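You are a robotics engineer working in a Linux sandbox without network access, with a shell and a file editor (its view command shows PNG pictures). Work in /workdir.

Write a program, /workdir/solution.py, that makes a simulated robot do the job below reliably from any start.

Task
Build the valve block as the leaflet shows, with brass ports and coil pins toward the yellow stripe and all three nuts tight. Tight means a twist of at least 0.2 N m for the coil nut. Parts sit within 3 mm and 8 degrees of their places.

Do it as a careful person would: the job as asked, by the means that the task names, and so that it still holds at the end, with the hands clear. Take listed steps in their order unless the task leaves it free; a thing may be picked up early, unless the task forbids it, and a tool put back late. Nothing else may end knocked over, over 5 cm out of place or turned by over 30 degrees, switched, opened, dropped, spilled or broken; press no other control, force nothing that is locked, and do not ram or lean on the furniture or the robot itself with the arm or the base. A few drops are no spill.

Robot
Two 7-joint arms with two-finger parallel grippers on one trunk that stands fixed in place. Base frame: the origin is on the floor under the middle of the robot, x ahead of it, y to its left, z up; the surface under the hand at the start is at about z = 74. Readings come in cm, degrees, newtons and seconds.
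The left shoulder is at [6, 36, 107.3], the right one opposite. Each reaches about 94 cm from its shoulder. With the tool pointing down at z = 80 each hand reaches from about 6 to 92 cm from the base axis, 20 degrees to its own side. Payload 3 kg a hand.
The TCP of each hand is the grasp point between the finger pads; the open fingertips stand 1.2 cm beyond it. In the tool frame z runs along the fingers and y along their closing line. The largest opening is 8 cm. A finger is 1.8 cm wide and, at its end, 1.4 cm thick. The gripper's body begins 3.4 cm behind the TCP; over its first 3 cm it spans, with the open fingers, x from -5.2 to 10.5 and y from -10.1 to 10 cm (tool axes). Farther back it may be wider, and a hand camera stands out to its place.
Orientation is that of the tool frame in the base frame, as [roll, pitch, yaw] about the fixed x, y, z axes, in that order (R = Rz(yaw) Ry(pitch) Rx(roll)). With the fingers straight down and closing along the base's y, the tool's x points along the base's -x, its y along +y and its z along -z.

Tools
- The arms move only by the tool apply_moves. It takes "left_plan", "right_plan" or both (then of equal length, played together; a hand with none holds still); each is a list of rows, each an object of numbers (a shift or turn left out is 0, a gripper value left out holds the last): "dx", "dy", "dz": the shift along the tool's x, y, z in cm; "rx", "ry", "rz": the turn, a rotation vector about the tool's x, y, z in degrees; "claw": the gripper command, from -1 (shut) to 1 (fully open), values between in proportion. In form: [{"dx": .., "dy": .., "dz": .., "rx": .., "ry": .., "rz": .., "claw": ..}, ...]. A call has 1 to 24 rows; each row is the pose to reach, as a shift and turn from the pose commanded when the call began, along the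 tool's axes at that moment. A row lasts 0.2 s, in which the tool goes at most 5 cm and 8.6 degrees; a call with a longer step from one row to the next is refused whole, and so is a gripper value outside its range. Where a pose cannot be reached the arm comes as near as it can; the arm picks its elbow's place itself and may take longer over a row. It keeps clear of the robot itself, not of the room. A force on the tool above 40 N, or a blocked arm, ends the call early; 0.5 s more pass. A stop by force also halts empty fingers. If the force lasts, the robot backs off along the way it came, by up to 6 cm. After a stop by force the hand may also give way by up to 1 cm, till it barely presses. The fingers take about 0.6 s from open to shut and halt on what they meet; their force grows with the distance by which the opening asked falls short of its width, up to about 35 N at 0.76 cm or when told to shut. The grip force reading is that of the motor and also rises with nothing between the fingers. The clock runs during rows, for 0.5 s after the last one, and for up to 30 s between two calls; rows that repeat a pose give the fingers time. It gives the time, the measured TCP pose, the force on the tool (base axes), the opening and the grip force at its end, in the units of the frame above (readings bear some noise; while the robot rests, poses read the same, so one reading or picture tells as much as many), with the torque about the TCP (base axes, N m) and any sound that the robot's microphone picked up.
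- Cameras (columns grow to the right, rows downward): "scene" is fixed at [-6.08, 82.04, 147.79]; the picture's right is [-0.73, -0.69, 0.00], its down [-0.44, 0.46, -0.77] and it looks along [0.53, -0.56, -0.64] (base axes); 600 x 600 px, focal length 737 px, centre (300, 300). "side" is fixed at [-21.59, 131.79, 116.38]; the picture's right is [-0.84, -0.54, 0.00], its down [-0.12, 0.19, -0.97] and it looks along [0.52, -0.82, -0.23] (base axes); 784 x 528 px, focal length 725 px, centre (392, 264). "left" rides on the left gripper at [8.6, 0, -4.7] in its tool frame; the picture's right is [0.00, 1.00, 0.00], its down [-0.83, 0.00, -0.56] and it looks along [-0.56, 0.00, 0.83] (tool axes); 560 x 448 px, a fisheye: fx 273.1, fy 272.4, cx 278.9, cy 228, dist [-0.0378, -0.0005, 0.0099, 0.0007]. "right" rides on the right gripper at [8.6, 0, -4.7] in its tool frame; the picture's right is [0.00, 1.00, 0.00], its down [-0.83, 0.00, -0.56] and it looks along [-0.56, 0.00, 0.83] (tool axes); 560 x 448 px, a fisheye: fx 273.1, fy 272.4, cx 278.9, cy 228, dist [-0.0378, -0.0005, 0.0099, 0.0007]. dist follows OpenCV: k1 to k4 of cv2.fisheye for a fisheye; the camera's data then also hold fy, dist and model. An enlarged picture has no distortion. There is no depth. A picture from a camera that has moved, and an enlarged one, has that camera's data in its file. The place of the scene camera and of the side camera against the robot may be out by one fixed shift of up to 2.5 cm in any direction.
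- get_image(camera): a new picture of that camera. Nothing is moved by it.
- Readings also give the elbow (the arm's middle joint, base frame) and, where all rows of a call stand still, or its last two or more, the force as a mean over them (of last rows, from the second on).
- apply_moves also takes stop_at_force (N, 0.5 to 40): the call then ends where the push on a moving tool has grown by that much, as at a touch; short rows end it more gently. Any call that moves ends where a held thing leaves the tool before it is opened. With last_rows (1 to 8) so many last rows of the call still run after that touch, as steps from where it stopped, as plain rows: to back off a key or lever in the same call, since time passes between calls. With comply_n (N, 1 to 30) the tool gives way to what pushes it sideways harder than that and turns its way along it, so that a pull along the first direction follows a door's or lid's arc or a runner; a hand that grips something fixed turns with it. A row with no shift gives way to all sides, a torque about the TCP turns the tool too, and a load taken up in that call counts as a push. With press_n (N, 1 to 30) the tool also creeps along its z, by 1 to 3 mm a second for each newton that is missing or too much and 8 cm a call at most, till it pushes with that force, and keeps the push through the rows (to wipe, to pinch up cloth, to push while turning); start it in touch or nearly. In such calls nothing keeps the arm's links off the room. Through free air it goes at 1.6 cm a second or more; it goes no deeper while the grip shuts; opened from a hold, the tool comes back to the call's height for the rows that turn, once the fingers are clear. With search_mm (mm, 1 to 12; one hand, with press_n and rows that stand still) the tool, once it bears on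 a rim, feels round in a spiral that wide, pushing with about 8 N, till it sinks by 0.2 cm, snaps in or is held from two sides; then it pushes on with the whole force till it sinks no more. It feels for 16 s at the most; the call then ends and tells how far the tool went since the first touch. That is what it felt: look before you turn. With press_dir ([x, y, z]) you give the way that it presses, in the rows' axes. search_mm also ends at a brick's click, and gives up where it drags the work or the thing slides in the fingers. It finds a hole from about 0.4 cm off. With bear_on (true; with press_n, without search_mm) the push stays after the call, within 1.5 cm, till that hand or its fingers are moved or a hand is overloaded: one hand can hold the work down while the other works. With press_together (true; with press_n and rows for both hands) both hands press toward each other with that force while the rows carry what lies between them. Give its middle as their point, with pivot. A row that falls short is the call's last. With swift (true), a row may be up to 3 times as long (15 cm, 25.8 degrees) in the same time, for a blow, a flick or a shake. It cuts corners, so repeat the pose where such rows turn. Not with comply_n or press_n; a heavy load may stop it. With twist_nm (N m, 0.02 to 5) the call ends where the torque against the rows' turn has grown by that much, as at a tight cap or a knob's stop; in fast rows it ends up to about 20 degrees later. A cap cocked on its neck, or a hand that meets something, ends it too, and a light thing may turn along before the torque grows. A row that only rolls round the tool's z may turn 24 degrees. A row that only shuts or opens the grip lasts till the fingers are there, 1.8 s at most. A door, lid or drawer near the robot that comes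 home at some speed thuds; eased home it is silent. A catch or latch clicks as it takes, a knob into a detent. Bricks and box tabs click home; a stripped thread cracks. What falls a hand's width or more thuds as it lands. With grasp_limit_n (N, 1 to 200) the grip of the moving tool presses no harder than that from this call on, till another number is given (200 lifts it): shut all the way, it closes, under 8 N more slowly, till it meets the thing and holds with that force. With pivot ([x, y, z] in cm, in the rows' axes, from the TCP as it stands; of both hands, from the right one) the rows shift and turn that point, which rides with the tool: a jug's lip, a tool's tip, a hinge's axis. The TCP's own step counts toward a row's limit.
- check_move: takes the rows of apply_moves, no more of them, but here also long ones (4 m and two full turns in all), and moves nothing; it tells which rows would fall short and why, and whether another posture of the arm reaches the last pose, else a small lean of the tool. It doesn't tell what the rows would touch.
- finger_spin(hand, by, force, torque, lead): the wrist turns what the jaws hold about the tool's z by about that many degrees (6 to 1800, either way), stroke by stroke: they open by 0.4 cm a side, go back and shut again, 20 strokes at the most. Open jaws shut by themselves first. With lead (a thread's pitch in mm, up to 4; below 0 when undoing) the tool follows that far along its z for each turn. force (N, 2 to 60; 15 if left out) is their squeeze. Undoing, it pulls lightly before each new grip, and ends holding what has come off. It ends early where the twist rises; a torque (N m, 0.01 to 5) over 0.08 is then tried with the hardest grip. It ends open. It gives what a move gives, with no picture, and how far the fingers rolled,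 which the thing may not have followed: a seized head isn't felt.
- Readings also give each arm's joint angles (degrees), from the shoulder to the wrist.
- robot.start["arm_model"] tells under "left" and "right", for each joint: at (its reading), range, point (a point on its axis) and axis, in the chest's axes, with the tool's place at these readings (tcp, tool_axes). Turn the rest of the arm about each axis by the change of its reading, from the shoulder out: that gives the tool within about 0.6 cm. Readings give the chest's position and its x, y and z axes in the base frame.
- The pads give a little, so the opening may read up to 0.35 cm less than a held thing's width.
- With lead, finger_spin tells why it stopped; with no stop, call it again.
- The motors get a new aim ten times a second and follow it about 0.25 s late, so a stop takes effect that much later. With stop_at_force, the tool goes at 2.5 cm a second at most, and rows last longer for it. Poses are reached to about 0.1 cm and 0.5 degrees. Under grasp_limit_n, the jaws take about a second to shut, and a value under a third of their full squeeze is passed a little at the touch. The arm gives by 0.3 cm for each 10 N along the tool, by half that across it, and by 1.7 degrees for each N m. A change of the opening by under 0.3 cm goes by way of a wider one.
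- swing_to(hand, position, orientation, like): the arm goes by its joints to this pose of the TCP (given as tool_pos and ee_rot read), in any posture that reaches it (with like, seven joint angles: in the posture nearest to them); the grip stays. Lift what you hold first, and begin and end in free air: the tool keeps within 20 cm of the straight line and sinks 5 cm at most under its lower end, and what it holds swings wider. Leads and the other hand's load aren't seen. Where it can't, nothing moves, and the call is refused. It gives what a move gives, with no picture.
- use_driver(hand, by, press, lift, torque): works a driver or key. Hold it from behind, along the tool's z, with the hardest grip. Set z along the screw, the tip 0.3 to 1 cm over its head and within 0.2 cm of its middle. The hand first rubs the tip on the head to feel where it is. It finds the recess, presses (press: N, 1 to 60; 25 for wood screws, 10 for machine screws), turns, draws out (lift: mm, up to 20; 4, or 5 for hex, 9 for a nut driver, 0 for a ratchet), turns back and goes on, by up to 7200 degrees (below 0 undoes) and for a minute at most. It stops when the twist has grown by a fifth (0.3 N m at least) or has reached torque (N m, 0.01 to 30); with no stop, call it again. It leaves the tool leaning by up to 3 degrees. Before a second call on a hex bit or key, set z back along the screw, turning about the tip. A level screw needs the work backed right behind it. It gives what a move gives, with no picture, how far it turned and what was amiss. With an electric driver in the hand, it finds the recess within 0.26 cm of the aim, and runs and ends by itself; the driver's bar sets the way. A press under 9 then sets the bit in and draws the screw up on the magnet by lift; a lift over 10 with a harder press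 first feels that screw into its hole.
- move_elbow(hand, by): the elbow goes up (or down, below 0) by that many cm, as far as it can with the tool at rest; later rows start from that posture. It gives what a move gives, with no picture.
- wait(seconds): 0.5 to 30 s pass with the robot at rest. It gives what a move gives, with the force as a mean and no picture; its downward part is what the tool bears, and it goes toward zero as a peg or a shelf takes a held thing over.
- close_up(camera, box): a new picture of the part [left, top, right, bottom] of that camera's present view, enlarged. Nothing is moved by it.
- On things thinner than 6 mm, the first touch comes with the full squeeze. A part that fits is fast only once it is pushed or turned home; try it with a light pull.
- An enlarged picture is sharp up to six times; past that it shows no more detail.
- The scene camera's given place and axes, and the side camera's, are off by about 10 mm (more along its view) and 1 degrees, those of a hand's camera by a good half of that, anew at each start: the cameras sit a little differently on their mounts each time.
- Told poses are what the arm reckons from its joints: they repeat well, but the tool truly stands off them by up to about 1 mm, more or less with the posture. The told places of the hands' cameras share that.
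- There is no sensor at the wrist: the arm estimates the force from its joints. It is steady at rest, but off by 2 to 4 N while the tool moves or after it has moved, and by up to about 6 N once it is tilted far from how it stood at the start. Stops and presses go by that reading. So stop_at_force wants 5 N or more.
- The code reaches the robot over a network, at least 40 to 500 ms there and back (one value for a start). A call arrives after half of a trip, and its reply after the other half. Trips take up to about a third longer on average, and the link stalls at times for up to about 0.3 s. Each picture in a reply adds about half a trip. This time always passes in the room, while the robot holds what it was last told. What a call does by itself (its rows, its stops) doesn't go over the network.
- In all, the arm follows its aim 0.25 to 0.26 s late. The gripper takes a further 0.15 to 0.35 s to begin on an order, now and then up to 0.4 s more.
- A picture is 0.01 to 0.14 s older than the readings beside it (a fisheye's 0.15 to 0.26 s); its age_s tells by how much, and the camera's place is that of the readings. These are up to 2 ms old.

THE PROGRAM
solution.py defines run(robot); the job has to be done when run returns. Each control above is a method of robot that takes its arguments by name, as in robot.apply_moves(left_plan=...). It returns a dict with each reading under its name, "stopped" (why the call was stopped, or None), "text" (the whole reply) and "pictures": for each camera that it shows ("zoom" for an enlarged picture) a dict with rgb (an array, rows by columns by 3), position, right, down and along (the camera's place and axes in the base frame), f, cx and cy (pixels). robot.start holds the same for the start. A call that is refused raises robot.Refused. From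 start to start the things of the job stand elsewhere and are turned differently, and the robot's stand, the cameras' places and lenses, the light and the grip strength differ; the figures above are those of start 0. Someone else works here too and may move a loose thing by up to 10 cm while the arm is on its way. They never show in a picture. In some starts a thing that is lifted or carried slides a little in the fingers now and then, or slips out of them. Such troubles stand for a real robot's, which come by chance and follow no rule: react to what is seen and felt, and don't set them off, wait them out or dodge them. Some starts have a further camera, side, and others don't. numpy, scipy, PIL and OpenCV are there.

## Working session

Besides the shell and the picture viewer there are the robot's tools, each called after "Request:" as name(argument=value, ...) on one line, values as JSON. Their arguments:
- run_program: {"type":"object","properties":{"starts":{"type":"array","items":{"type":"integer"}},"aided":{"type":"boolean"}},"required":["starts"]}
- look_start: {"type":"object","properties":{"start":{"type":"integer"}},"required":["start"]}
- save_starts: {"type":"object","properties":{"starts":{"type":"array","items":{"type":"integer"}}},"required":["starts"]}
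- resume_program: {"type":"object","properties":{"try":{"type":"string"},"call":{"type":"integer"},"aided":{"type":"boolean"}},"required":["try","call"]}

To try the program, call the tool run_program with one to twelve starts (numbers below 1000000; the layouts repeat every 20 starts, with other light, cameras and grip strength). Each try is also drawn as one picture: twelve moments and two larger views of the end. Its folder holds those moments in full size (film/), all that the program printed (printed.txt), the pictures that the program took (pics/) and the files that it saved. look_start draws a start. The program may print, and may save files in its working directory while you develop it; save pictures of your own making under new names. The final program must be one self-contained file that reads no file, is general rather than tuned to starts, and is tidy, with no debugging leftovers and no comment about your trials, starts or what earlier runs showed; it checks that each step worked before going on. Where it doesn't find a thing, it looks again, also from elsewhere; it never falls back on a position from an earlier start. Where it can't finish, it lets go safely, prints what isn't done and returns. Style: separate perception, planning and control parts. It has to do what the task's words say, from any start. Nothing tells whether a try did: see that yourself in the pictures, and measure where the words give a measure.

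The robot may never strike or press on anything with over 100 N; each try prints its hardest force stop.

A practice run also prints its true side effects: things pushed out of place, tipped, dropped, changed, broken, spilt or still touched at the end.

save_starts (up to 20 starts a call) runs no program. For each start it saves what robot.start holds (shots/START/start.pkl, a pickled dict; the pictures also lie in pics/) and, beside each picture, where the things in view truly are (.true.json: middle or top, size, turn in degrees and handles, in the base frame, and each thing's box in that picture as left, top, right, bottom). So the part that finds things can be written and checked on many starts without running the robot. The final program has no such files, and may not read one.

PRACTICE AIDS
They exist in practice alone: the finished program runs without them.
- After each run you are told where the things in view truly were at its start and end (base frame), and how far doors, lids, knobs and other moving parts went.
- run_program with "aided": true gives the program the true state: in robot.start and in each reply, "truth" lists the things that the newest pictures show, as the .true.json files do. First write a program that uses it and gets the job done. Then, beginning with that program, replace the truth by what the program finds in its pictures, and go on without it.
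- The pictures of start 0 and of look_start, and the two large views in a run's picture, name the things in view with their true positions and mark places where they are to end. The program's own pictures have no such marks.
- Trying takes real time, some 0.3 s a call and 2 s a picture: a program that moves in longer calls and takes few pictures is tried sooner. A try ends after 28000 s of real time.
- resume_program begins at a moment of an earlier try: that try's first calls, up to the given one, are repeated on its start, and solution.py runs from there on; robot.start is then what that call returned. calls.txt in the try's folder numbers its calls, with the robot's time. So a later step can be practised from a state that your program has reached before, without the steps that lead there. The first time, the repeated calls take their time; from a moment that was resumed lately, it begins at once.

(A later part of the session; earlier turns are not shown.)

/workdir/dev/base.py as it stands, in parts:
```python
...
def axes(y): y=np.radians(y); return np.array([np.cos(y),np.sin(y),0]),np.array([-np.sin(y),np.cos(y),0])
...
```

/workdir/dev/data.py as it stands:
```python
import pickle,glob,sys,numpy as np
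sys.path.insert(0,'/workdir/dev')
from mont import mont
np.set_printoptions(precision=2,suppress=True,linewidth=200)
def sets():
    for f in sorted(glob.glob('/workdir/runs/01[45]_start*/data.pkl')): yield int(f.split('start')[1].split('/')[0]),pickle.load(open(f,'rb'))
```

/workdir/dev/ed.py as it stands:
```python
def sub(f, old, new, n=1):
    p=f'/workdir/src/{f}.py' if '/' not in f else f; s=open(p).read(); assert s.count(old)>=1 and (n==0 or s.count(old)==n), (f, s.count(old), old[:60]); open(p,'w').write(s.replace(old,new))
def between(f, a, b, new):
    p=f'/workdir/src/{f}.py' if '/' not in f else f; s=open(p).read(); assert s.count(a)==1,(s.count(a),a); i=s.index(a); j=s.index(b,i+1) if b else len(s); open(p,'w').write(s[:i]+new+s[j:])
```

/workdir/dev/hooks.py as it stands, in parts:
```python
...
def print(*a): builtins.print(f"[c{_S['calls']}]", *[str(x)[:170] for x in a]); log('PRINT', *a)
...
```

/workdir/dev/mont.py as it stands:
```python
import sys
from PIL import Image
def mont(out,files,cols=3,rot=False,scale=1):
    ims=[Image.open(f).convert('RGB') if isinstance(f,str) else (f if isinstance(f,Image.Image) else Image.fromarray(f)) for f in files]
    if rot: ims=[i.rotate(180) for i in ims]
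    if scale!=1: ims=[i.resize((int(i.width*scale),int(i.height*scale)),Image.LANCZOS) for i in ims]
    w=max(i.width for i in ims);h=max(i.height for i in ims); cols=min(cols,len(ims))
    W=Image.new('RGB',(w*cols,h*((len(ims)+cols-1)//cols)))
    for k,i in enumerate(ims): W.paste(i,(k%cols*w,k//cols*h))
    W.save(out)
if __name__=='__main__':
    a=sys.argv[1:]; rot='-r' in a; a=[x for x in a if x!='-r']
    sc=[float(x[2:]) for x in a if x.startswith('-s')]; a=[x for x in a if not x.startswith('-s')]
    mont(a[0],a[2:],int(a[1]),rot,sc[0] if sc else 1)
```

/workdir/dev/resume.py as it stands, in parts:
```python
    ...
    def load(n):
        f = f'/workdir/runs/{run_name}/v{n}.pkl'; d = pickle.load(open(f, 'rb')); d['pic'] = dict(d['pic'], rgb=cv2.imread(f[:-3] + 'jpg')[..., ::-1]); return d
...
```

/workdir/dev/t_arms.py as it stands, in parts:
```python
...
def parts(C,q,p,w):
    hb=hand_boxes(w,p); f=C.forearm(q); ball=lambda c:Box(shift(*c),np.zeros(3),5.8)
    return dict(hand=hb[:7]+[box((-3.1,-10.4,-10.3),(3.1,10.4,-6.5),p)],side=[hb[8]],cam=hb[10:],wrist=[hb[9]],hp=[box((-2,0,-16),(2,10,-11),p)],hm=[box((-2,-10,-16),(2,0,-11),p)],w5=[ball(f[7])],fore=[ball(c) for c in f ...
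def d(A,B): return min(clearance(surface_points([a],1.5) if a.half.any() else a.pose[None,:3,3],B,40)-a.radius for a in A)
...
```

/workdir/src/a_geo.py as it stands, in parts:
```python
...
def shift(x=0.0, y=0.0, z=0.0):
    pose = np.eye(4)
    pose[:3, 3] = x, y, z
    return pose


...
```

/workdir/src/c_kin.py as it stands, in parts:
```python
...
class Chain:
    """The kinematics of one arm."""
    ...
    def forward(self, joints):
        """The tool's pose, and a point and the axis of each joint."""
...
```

View /workdir/runs/023_start42/film.png

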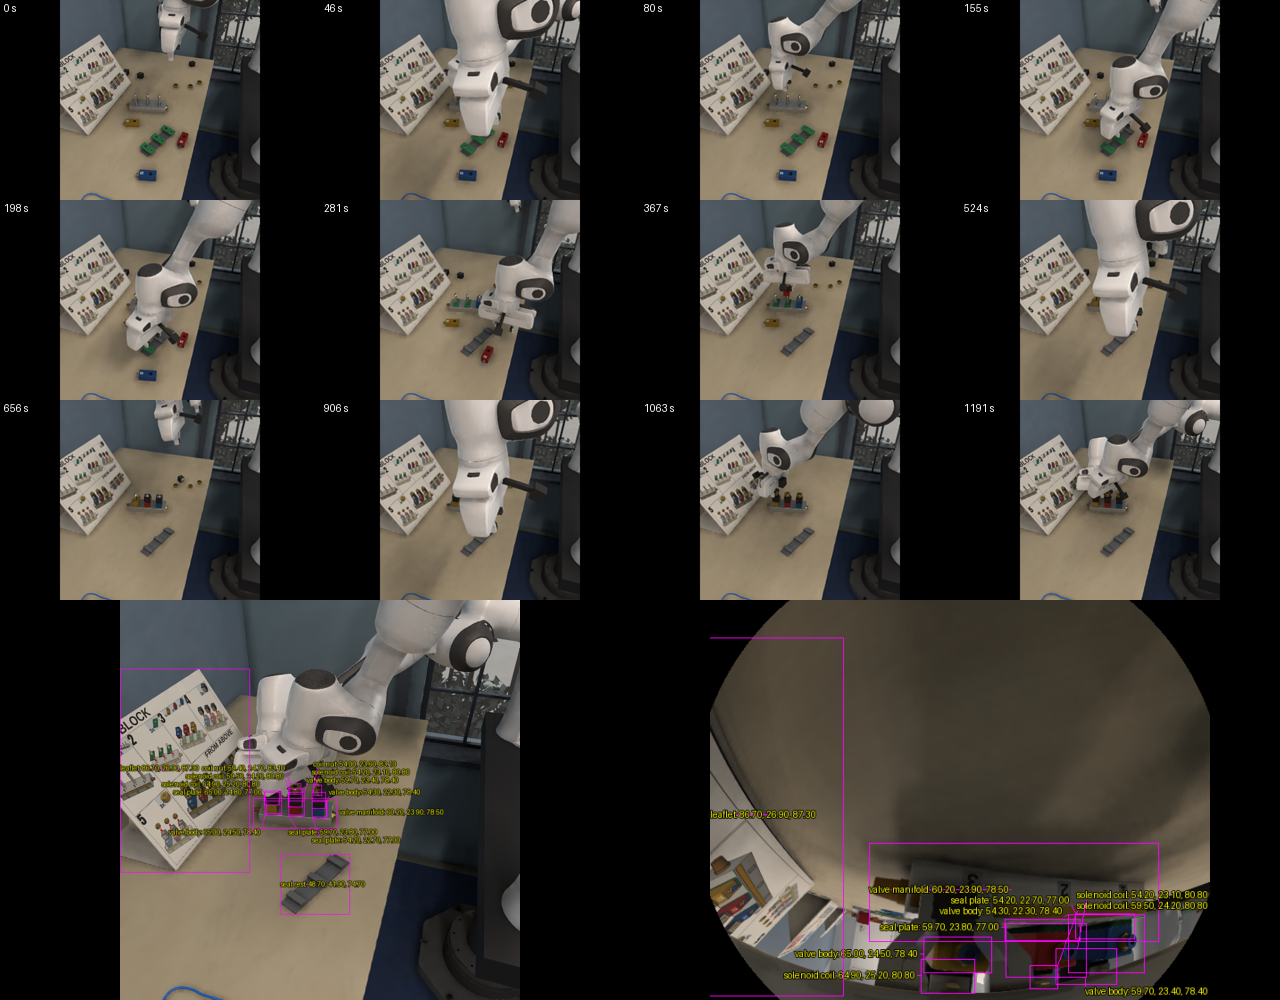

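```bash
cd /workdir/dev; cat x3.py; cat t_arms2.py; cat ../runs/021_start48/printed.txt | cut -c1-200 | head -20; grep -h "would meet" ../runs/*/full.txt | wc -l
```

```text
def run(robot):
    robot=_Spy(robot); j=Job(robot); L,R=j.arms; import re
    def P(p,e):
        T=shift(*p); T[:3,:3]=Rotation.from_euler('xyz',e,degrees=True).as_matrix(); return T
    off=np.array([-4,0,16]); rng=np.random.default_rng(0); out=[]
    j.park(R)
    for lp,rp in ((P([55.05,15.47,76.89]+off,[-173.2,24,102.1]),P([59.2,6.06,88.72]+off,[179.3,.2,-74.9])),):
        L.slide(lp,4.5); R.slide(shift(0,-14,0)@rp,4.5)
        for step in (4.5,1.0):
            R.follow(R.chain.line(R.aim,shift(0,3.5,0)@rp,step)); builtins.print(step,R.pose[:3,3]-off,[l for l in R.readings['text'].split('\n') if 'reach' in l], hand_clearance(R.pose,R.width,L.boxes(),20), R.joints, L.joints)
            if step==1: robot.close_up(camera='scene',box=[150,50,500,400]); robot.close_up(camera='side',box=[250,50,600,350])
            R.slide(shift(0,-14,0)@rp,4.5)
        for k in range(150):
            goal=shift(*(rng.uniform(-1,1,3)*(14,4,6)+(-3,12,2)))@rp@turn('z',rng.uniform(-150,90))
            mid=shift(0,-24,0)@goal; poses=[mid]+[shift(0,-24+2*i,0)@goal for i in range(1,13)]
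            rows=[dict(zip(("dx","dy","dz","rx","ry","rz"),to_vector(inv(R.aim)@p).round(4).tolist())) for p in poses]
            t=robot.check_move(right_plan=rows)['text']; out.append((poses,t))
            if k<2: builtins.print(t[:700])
    pickle.dump(dict(out=out,q=R.joints,aim=R.aim,lq=L.joints,lp=L.pose,w=L.width),open('probe.pkl','wb'))
from lib import *
import re
from scipy.spatial.distance import cdist
exec('def parts'+open('t_arms.py').read().split('def parts')[1].split('for f in sorted')[0])
D=pickle.load(open('/workdir/runs/021_start48/probe.pkl','rb')); st=pickle.load(open('/workdir/shots/8/start.pkl','rb')); C={h:Chain(st,h) for h in ('left','right')}
L=parts(C['left'],D['lq'],D['lp'],D['w']); rows=[]
for poses,t in D['out']:
    m=re.search(r'\(row (\d+): the arm would meet the other arm; short by (\S+) cm',t)
    if not m or int(m[1])<2: continue
    p=shift(0,-float(m[2]),0)@poses[int(m[1])-1]; q=D['q']
    for x in C['right'].line(D['aim'],poses[0])+poses[:int(m[1])-1]+[p]: q=C['right'].solve(x,q)
    R=parts(C['right'],q,p,8.)
    dd=sorted((round(float(d(A,B)),1),a,b) for a,A in R.items() for b,B in L.items())
    rows.append((dd[0][0],[f'{v} {a}-{b}' for v,a,b in dd[:4]],C['right'].describe(p)[[0,1,2,5]].round()))
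rows.sort(key=lambda r:-r[0]); print(len(rows),[r[0] for r in rows])
for r in rows[:22]: print(*r[1:])
print('-----')
for r in rows[22:100:3]: print(*r[1:])
print(C['left'].forward(D['lq'])[1][3:],D['lp'][:3,3])
4.5 [59.3   9.47 88.75] [] 3.3909357352039544 [ 28.7  23.7  16.6  90.5  -6.6  67.3 -58.5] [  4.2   2.9  16.  140.2  40.4  36.9 -92.1]
1.0 [59.22  9.52 88.71] [] 3.344500062320704 [ 27.8  23.8  17.8  90.5  -7.2  67.3 -58.2] [  4.2   2.9  16.  140.2  40.4  36.9 -92.1]
right hand would fall short: row 9, 10, 11, 12, 13 (row 9: the arm would meet the other arm; short by 1.5 cm and 0.0 degrees; no clear posture reaches the last pose from here; it does with the tool tu
right hand would fall short: row 11, 12, 13 (row 11: the arm would meet the other arm; short by 1.5 cm and 0.0 degrees; no clear posture reaches the last pose from here)
155
```

```bash
cd /workdir/dev; sed -n 1,14p t_arms.py | cut -c1-330; python3 t_arms2.py | cut -c1-200 | head -34; cat > t_arms3.py <<'E'
from lib import *
from scipy.spatial.distance import cdist
exec('def parts'+open('t_arms.py').read().split('def parts')[1].split('for f in sorted')[0])
st=pickle.load(open('/workdir/shots/2/start.pkl','rb')); C={h:Chain(st,h) for h in ('left','right')}
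def P(p,e):
    T=shift(*p); T[:3,:3]=Rotation.from_euler('xyz',e,degrees=True).as_matrix(); return T
ql,qr=np.array([9.2, 20.1, 4.1, 136.9, 17.6, 9.1, -33.9]),np.array([37.1, 77.6, 4.5, 41.2, 22.9, 52.1, -91.3])
pl,pr=P([59.37, 24.72, 83.97],[179.8, 15.0, 150.2]),P([66.97, 20.19, 76.9],[-173.3, 24.1, -62.4])
L=parts(C['left'],ql,pl,3.6); R=parts(C['right'],qr,pr,0.)
print(sorted((round(float(d(A,B)),1),a,b) for a,A in L.items() for b,B in R.items())[:8])
print(C['left'].forward(ql)[1][3:],C['right'].forward(qr)[1][3:])
E
python3 t_arms3.py
```

```text
from lib import *
import re,glob
OK={}
def parts(C,q,p,w):
    hb=hand_boxes(w,p); f=C.forearm(q); ball=lambda c:Box(shift(*c),np.zeros(3),5.8)
    return dict(hand=hb[:7]+[box((-3.1,-10.4,-10.3),(3.1,10.4,-6.5),p)],side=[hb[8]],cam=hb[10:],wrist=[hb[9]],hp=[box((-2,0,-16),(2,10,-11),p)],hm=[box((-2,-10,-16),(2,0,-11),p)],w5=[ball(f[7])],fore=[ball(c) for c in f[:7]],bulge=[ball(c) for c in f[-3:]])
def d(A,B): return min(clearance(surface_points([a],1.5) if a.half.any() else a.pose[None,:3,3],B,40)-a.radius for a in A)
for f in sorted(glob.glob('/workdir/runs/0[12][09]*/full.txt')):
    n=int(re.search(r'start(\d+)',f)[1]); st=pickle.load(open(f'/workdir/shots/{n%20}/start.pkl','rb')); C={h:Chain(st,h) for h in ('left','right')}; seen=set()
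    for l in open(f):
        met='meet the other' in l
        if 'left_joint' not in l: continue
        g=lambda k:np.array(eval(re.search(k+r': ([^|]*)',l)[1])); S={}
        key=tuple((np.r_[g('left_joint angles'),g('right_joint angles')]/6).round())
129 [1.2, 1.0, 0.9, 0.7, 0.7, 0.6, 0.6, 0.6, 0.6, 0.6, 0.6, 0.6, 0.5, 0.5, 0.5, 0.5, 0.5, 0.4, 0.4, 0.4, 0.4, 0.4, 0.3, 0.3, 0.3, 0.2, 0.2, 0.2, 0.2, 0.2, 0.2, 0.1, 0.1, 0.1, 0.0, 0.0, 0.0, 0.0, 0.0, 
['1.2 cam-bulge', '6.5 cam-w5', '7.2 wrist-bulge', '8.3 hand-bulge'] [ 39.  -0. 108. 156.]
['1.0 hand-wrist', '1.5 hand-side', '1.8 hand-bulge', '2.0 hp-bulge'] [ 62.  14. 102.   8.]
['0.9 side-wrist', '1.2 hand-hp', '1.8 side-hp', '2.0 hand-hand'] [ 62.  16. 104.  66.]
['0.7 side-bulge', '3.2 hand-bulge', '4.4 wrist-bulge', '6.6 hp-bulge'] [ 53.   8. 113.  30.]
['0.7 side-bulge', '1.4 wrist-bulge', '1.9 hand-bulge', '3.1 hp-bulge'] [ 42.   5. 109. -36.]
['0.6 wrist-bulge', '1.0 side-bulge', '2.7 hand-bulge', '3.1 hm-bulge'] [ 50.   7. 102.  26.]
['0.6 side-bulge', '3.1 hand-bulge', '4.2 wrist-bulge', '6.4 hm-bulge'] [ 48.   5. 112.  31.]
['0.6 hand-bulge', '3.4 hm-bulge', '6.8 hand-w5', '7.4 hand-wrist'] [ 54.   2. 111. 136.]
['0.6 side-bulge', '3.1 hand-bulge', '3.9 wrist-bulge', '4.6 hand-wrist'] [ 52.   7. 112.  53.]
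['0.6 side-bulge', '2.0 wrist-bulge', '2.8 hand-bulge', '4.6 hp-bulge'] [ 45.   4. 108. -10.]
['0.6 side-wrist', '2.1 hand-hp', '2.6 side-hp', '2.6 wrist-wrist'] [ 62.  17. 105.  55.]
['0.6 side-bulge', '3.2 hand-bulge', '3.4 wrist-bulge', '6.0 hp-bulge'] [ 43.   5. 112. -10.]
['0.5 side-bulge', '1.6 hand-bulge', '2.0 wrist-bulge', '3.4 hp-bulge'] [ 42.   5. 111. -35.]
['0.5 hand-bulge', '3.0 hp-bulge', '7.0 hand-w5', '7.3 wrist-bulge'] [ 52.   1. 110. -51.]
['0.5 hand-bulge', '2.9 hm-bulge', '6.7 hand-w5', '7.0 hand-wrist'] [ 53.   2. 110. 130.]
['0.5 side-bulge', '1.3 wrist-bulge', '1.8 hand-wrist', '2.6 hand-bulge'] [ 53.   8. 107.  52.]
['0.5 side-bulge', '0.7 hand-wrist', '1.2 wrist-bulge', '1.9 hand-bulge'] [ 53.   8. 108.  75.]
['0.4 side-bulge', '2.0 hand-wrist', '2.9 hand-bulge', '4.0 side-wrist'] [ 56.  12. 112.  55.]
['0.4 hand-bulge', '1.3 hp-bulge', '3.1 hand-wrist', '4.0 hand-side'] [ 59.   9. 107. -19.]
['0.4 hm-bulge', '0.8 hand-bulge', '1.1 hand-side', '1.8 hand-wrist'] [ 50.   3. 101.  81.]
['0.4 hand-bulge', '1.2 hp-bulge', '6.4 wrist-bulge', '6.5 hand-wrist'] [ 49.   0. 107. -64.]
['0.4 hand-bulge', '1.9 hm-bulge', '6.7 wrist-bulge', '7.0 hand-w5'] [ 47.  -0. 109. 105.]
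-----
['0.3 side-bulge', '0.5 hand-bulge', '2.2 hand-wrist', '2.6 wrist-bulge'] [ 52.   8. 112.  80.]
['0.2 hand-bulge', '3.6 hm-bulge', '6.8 hand-w5', '6.9 wrist-bulge'] [ 45.  -0. 111. 114.]
['0.2 side-bulge', '0.8 wrist-bulge', '2.3 hand-bulge', '3.5 hp-bulge'] [ 52.   7. 106.  26.]
['0.1 hand-bulge', '3.6 hm-bulge', '6.8 hand-w5', '6.8 wrist-bulge'] [ 54.   3. 112. 150.]
['0.0 hand-wrist', '0.1 hand-bulge', '1.5 hp-bulge', '1.9 wrist-wrist'] [ 61.  16. 108.  -8.]
['0.0 side-bulge', '0.3 wrist-bulge', '2.0 hand-bulge', '2.9 hp-bulge'] [ 49.   6. 103.  16.]
['0.0 wrist-bulge', '0.6 side-bulge', '1.0 hand-bulge', '2.2 hand-wrist'] [ 51.   6. 107.  65.]
['0.0 hand-bulge', '0.0 hand-wrist', '0.9 hp-bulge', '1.5 hand-hp'] [ 60.  10. 104. -38.]
['0.0 hand-hand', '0.0 hand-hp', '0.0 hand-wrist', '0.0 hm-wrist'] [ 64.  14. 102. 152.]
['0.0 hand-wrist', '1.3 hp-wrist', '2.7 hand-bulge', '3.1 hand-hp'] [ 61.  13. 109. -51.]
[(2.6, 'hand', 'hand'), (3.3, 'side', 'side'), (3.6, 'hand', 'w5'), (3.6, 'side', 'wrist'), (3.7, 'hand', 'hp'), (4.0, 'hand', 'side'), (4.5, 'hand', 'wrist'), (5.1, 'side', 'hand')]
[[ 24.24  32.44 134.14]
 [ 46.11  26.57 102.04]
 [ 46.11  26.57 102.04]
 [ 57.07  25.99  93.6 ]] [[ 31.64 -15.8  106.04]
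 [ 60.74   8.09  94.82]
 [ 60.74   8.09  94.82]
 [ 67.85  16.04  85.99]]
```

```bash
cd /workdir/dev; python3 - <<'E'
from ed import *
between('c_kin','''        return np.r_[centres, centres[0] + axes[3]''','''
    def describe''','''        elbow = centres[0] + axes[3] * [[-5.3], [5.3]]
        bulge = centres[-3:] - self.outward * axes[5] * [[5.0], [6.5], [7.0]]
        return np.r_[centres, elbow, bulge]
''')
E
python3 t_arms3.py; python3 mont.py /tmp/m.png 2 ../start0/pics/000_side.png ../runs/021_start48/pics/*zoom*.png 2>&1 | tail -1; ls ../runs/021_start48/pics
```

```text
[(-0.9, 'hand', 'bulge'), (-0.2, 'hm', 'bulge'), (0.5, 'wrist', 'bulge'), (1.2, 'bulge', 'bulge'), (2.6, 'hand', 'hand'), (3.1, 'side', 'bulge'), (3.3, 'side', 'side'), (3.6, 'hand', 'w5')]
[[ 24.24  32.44 134.14]
 [ 46.11  26.57 102.04]
 [ 46.11  26.57 102.04]
 [ 57.07  25.99  93.6 ]] [[ 31.64 -15.8  106.04]
 [ 60.74   8.09  94.82]
 [ 60.74   8.09  94.82]
 [ 67.85  16.04  85.99]]
000_left.json
000_left.png
000_right.json
000_right.png
000_scene.json
000_scene.png
000_side.json
000_side.png
009_zoom.json
009_zoom.png
010_zoom.json
010_zoom.png
```

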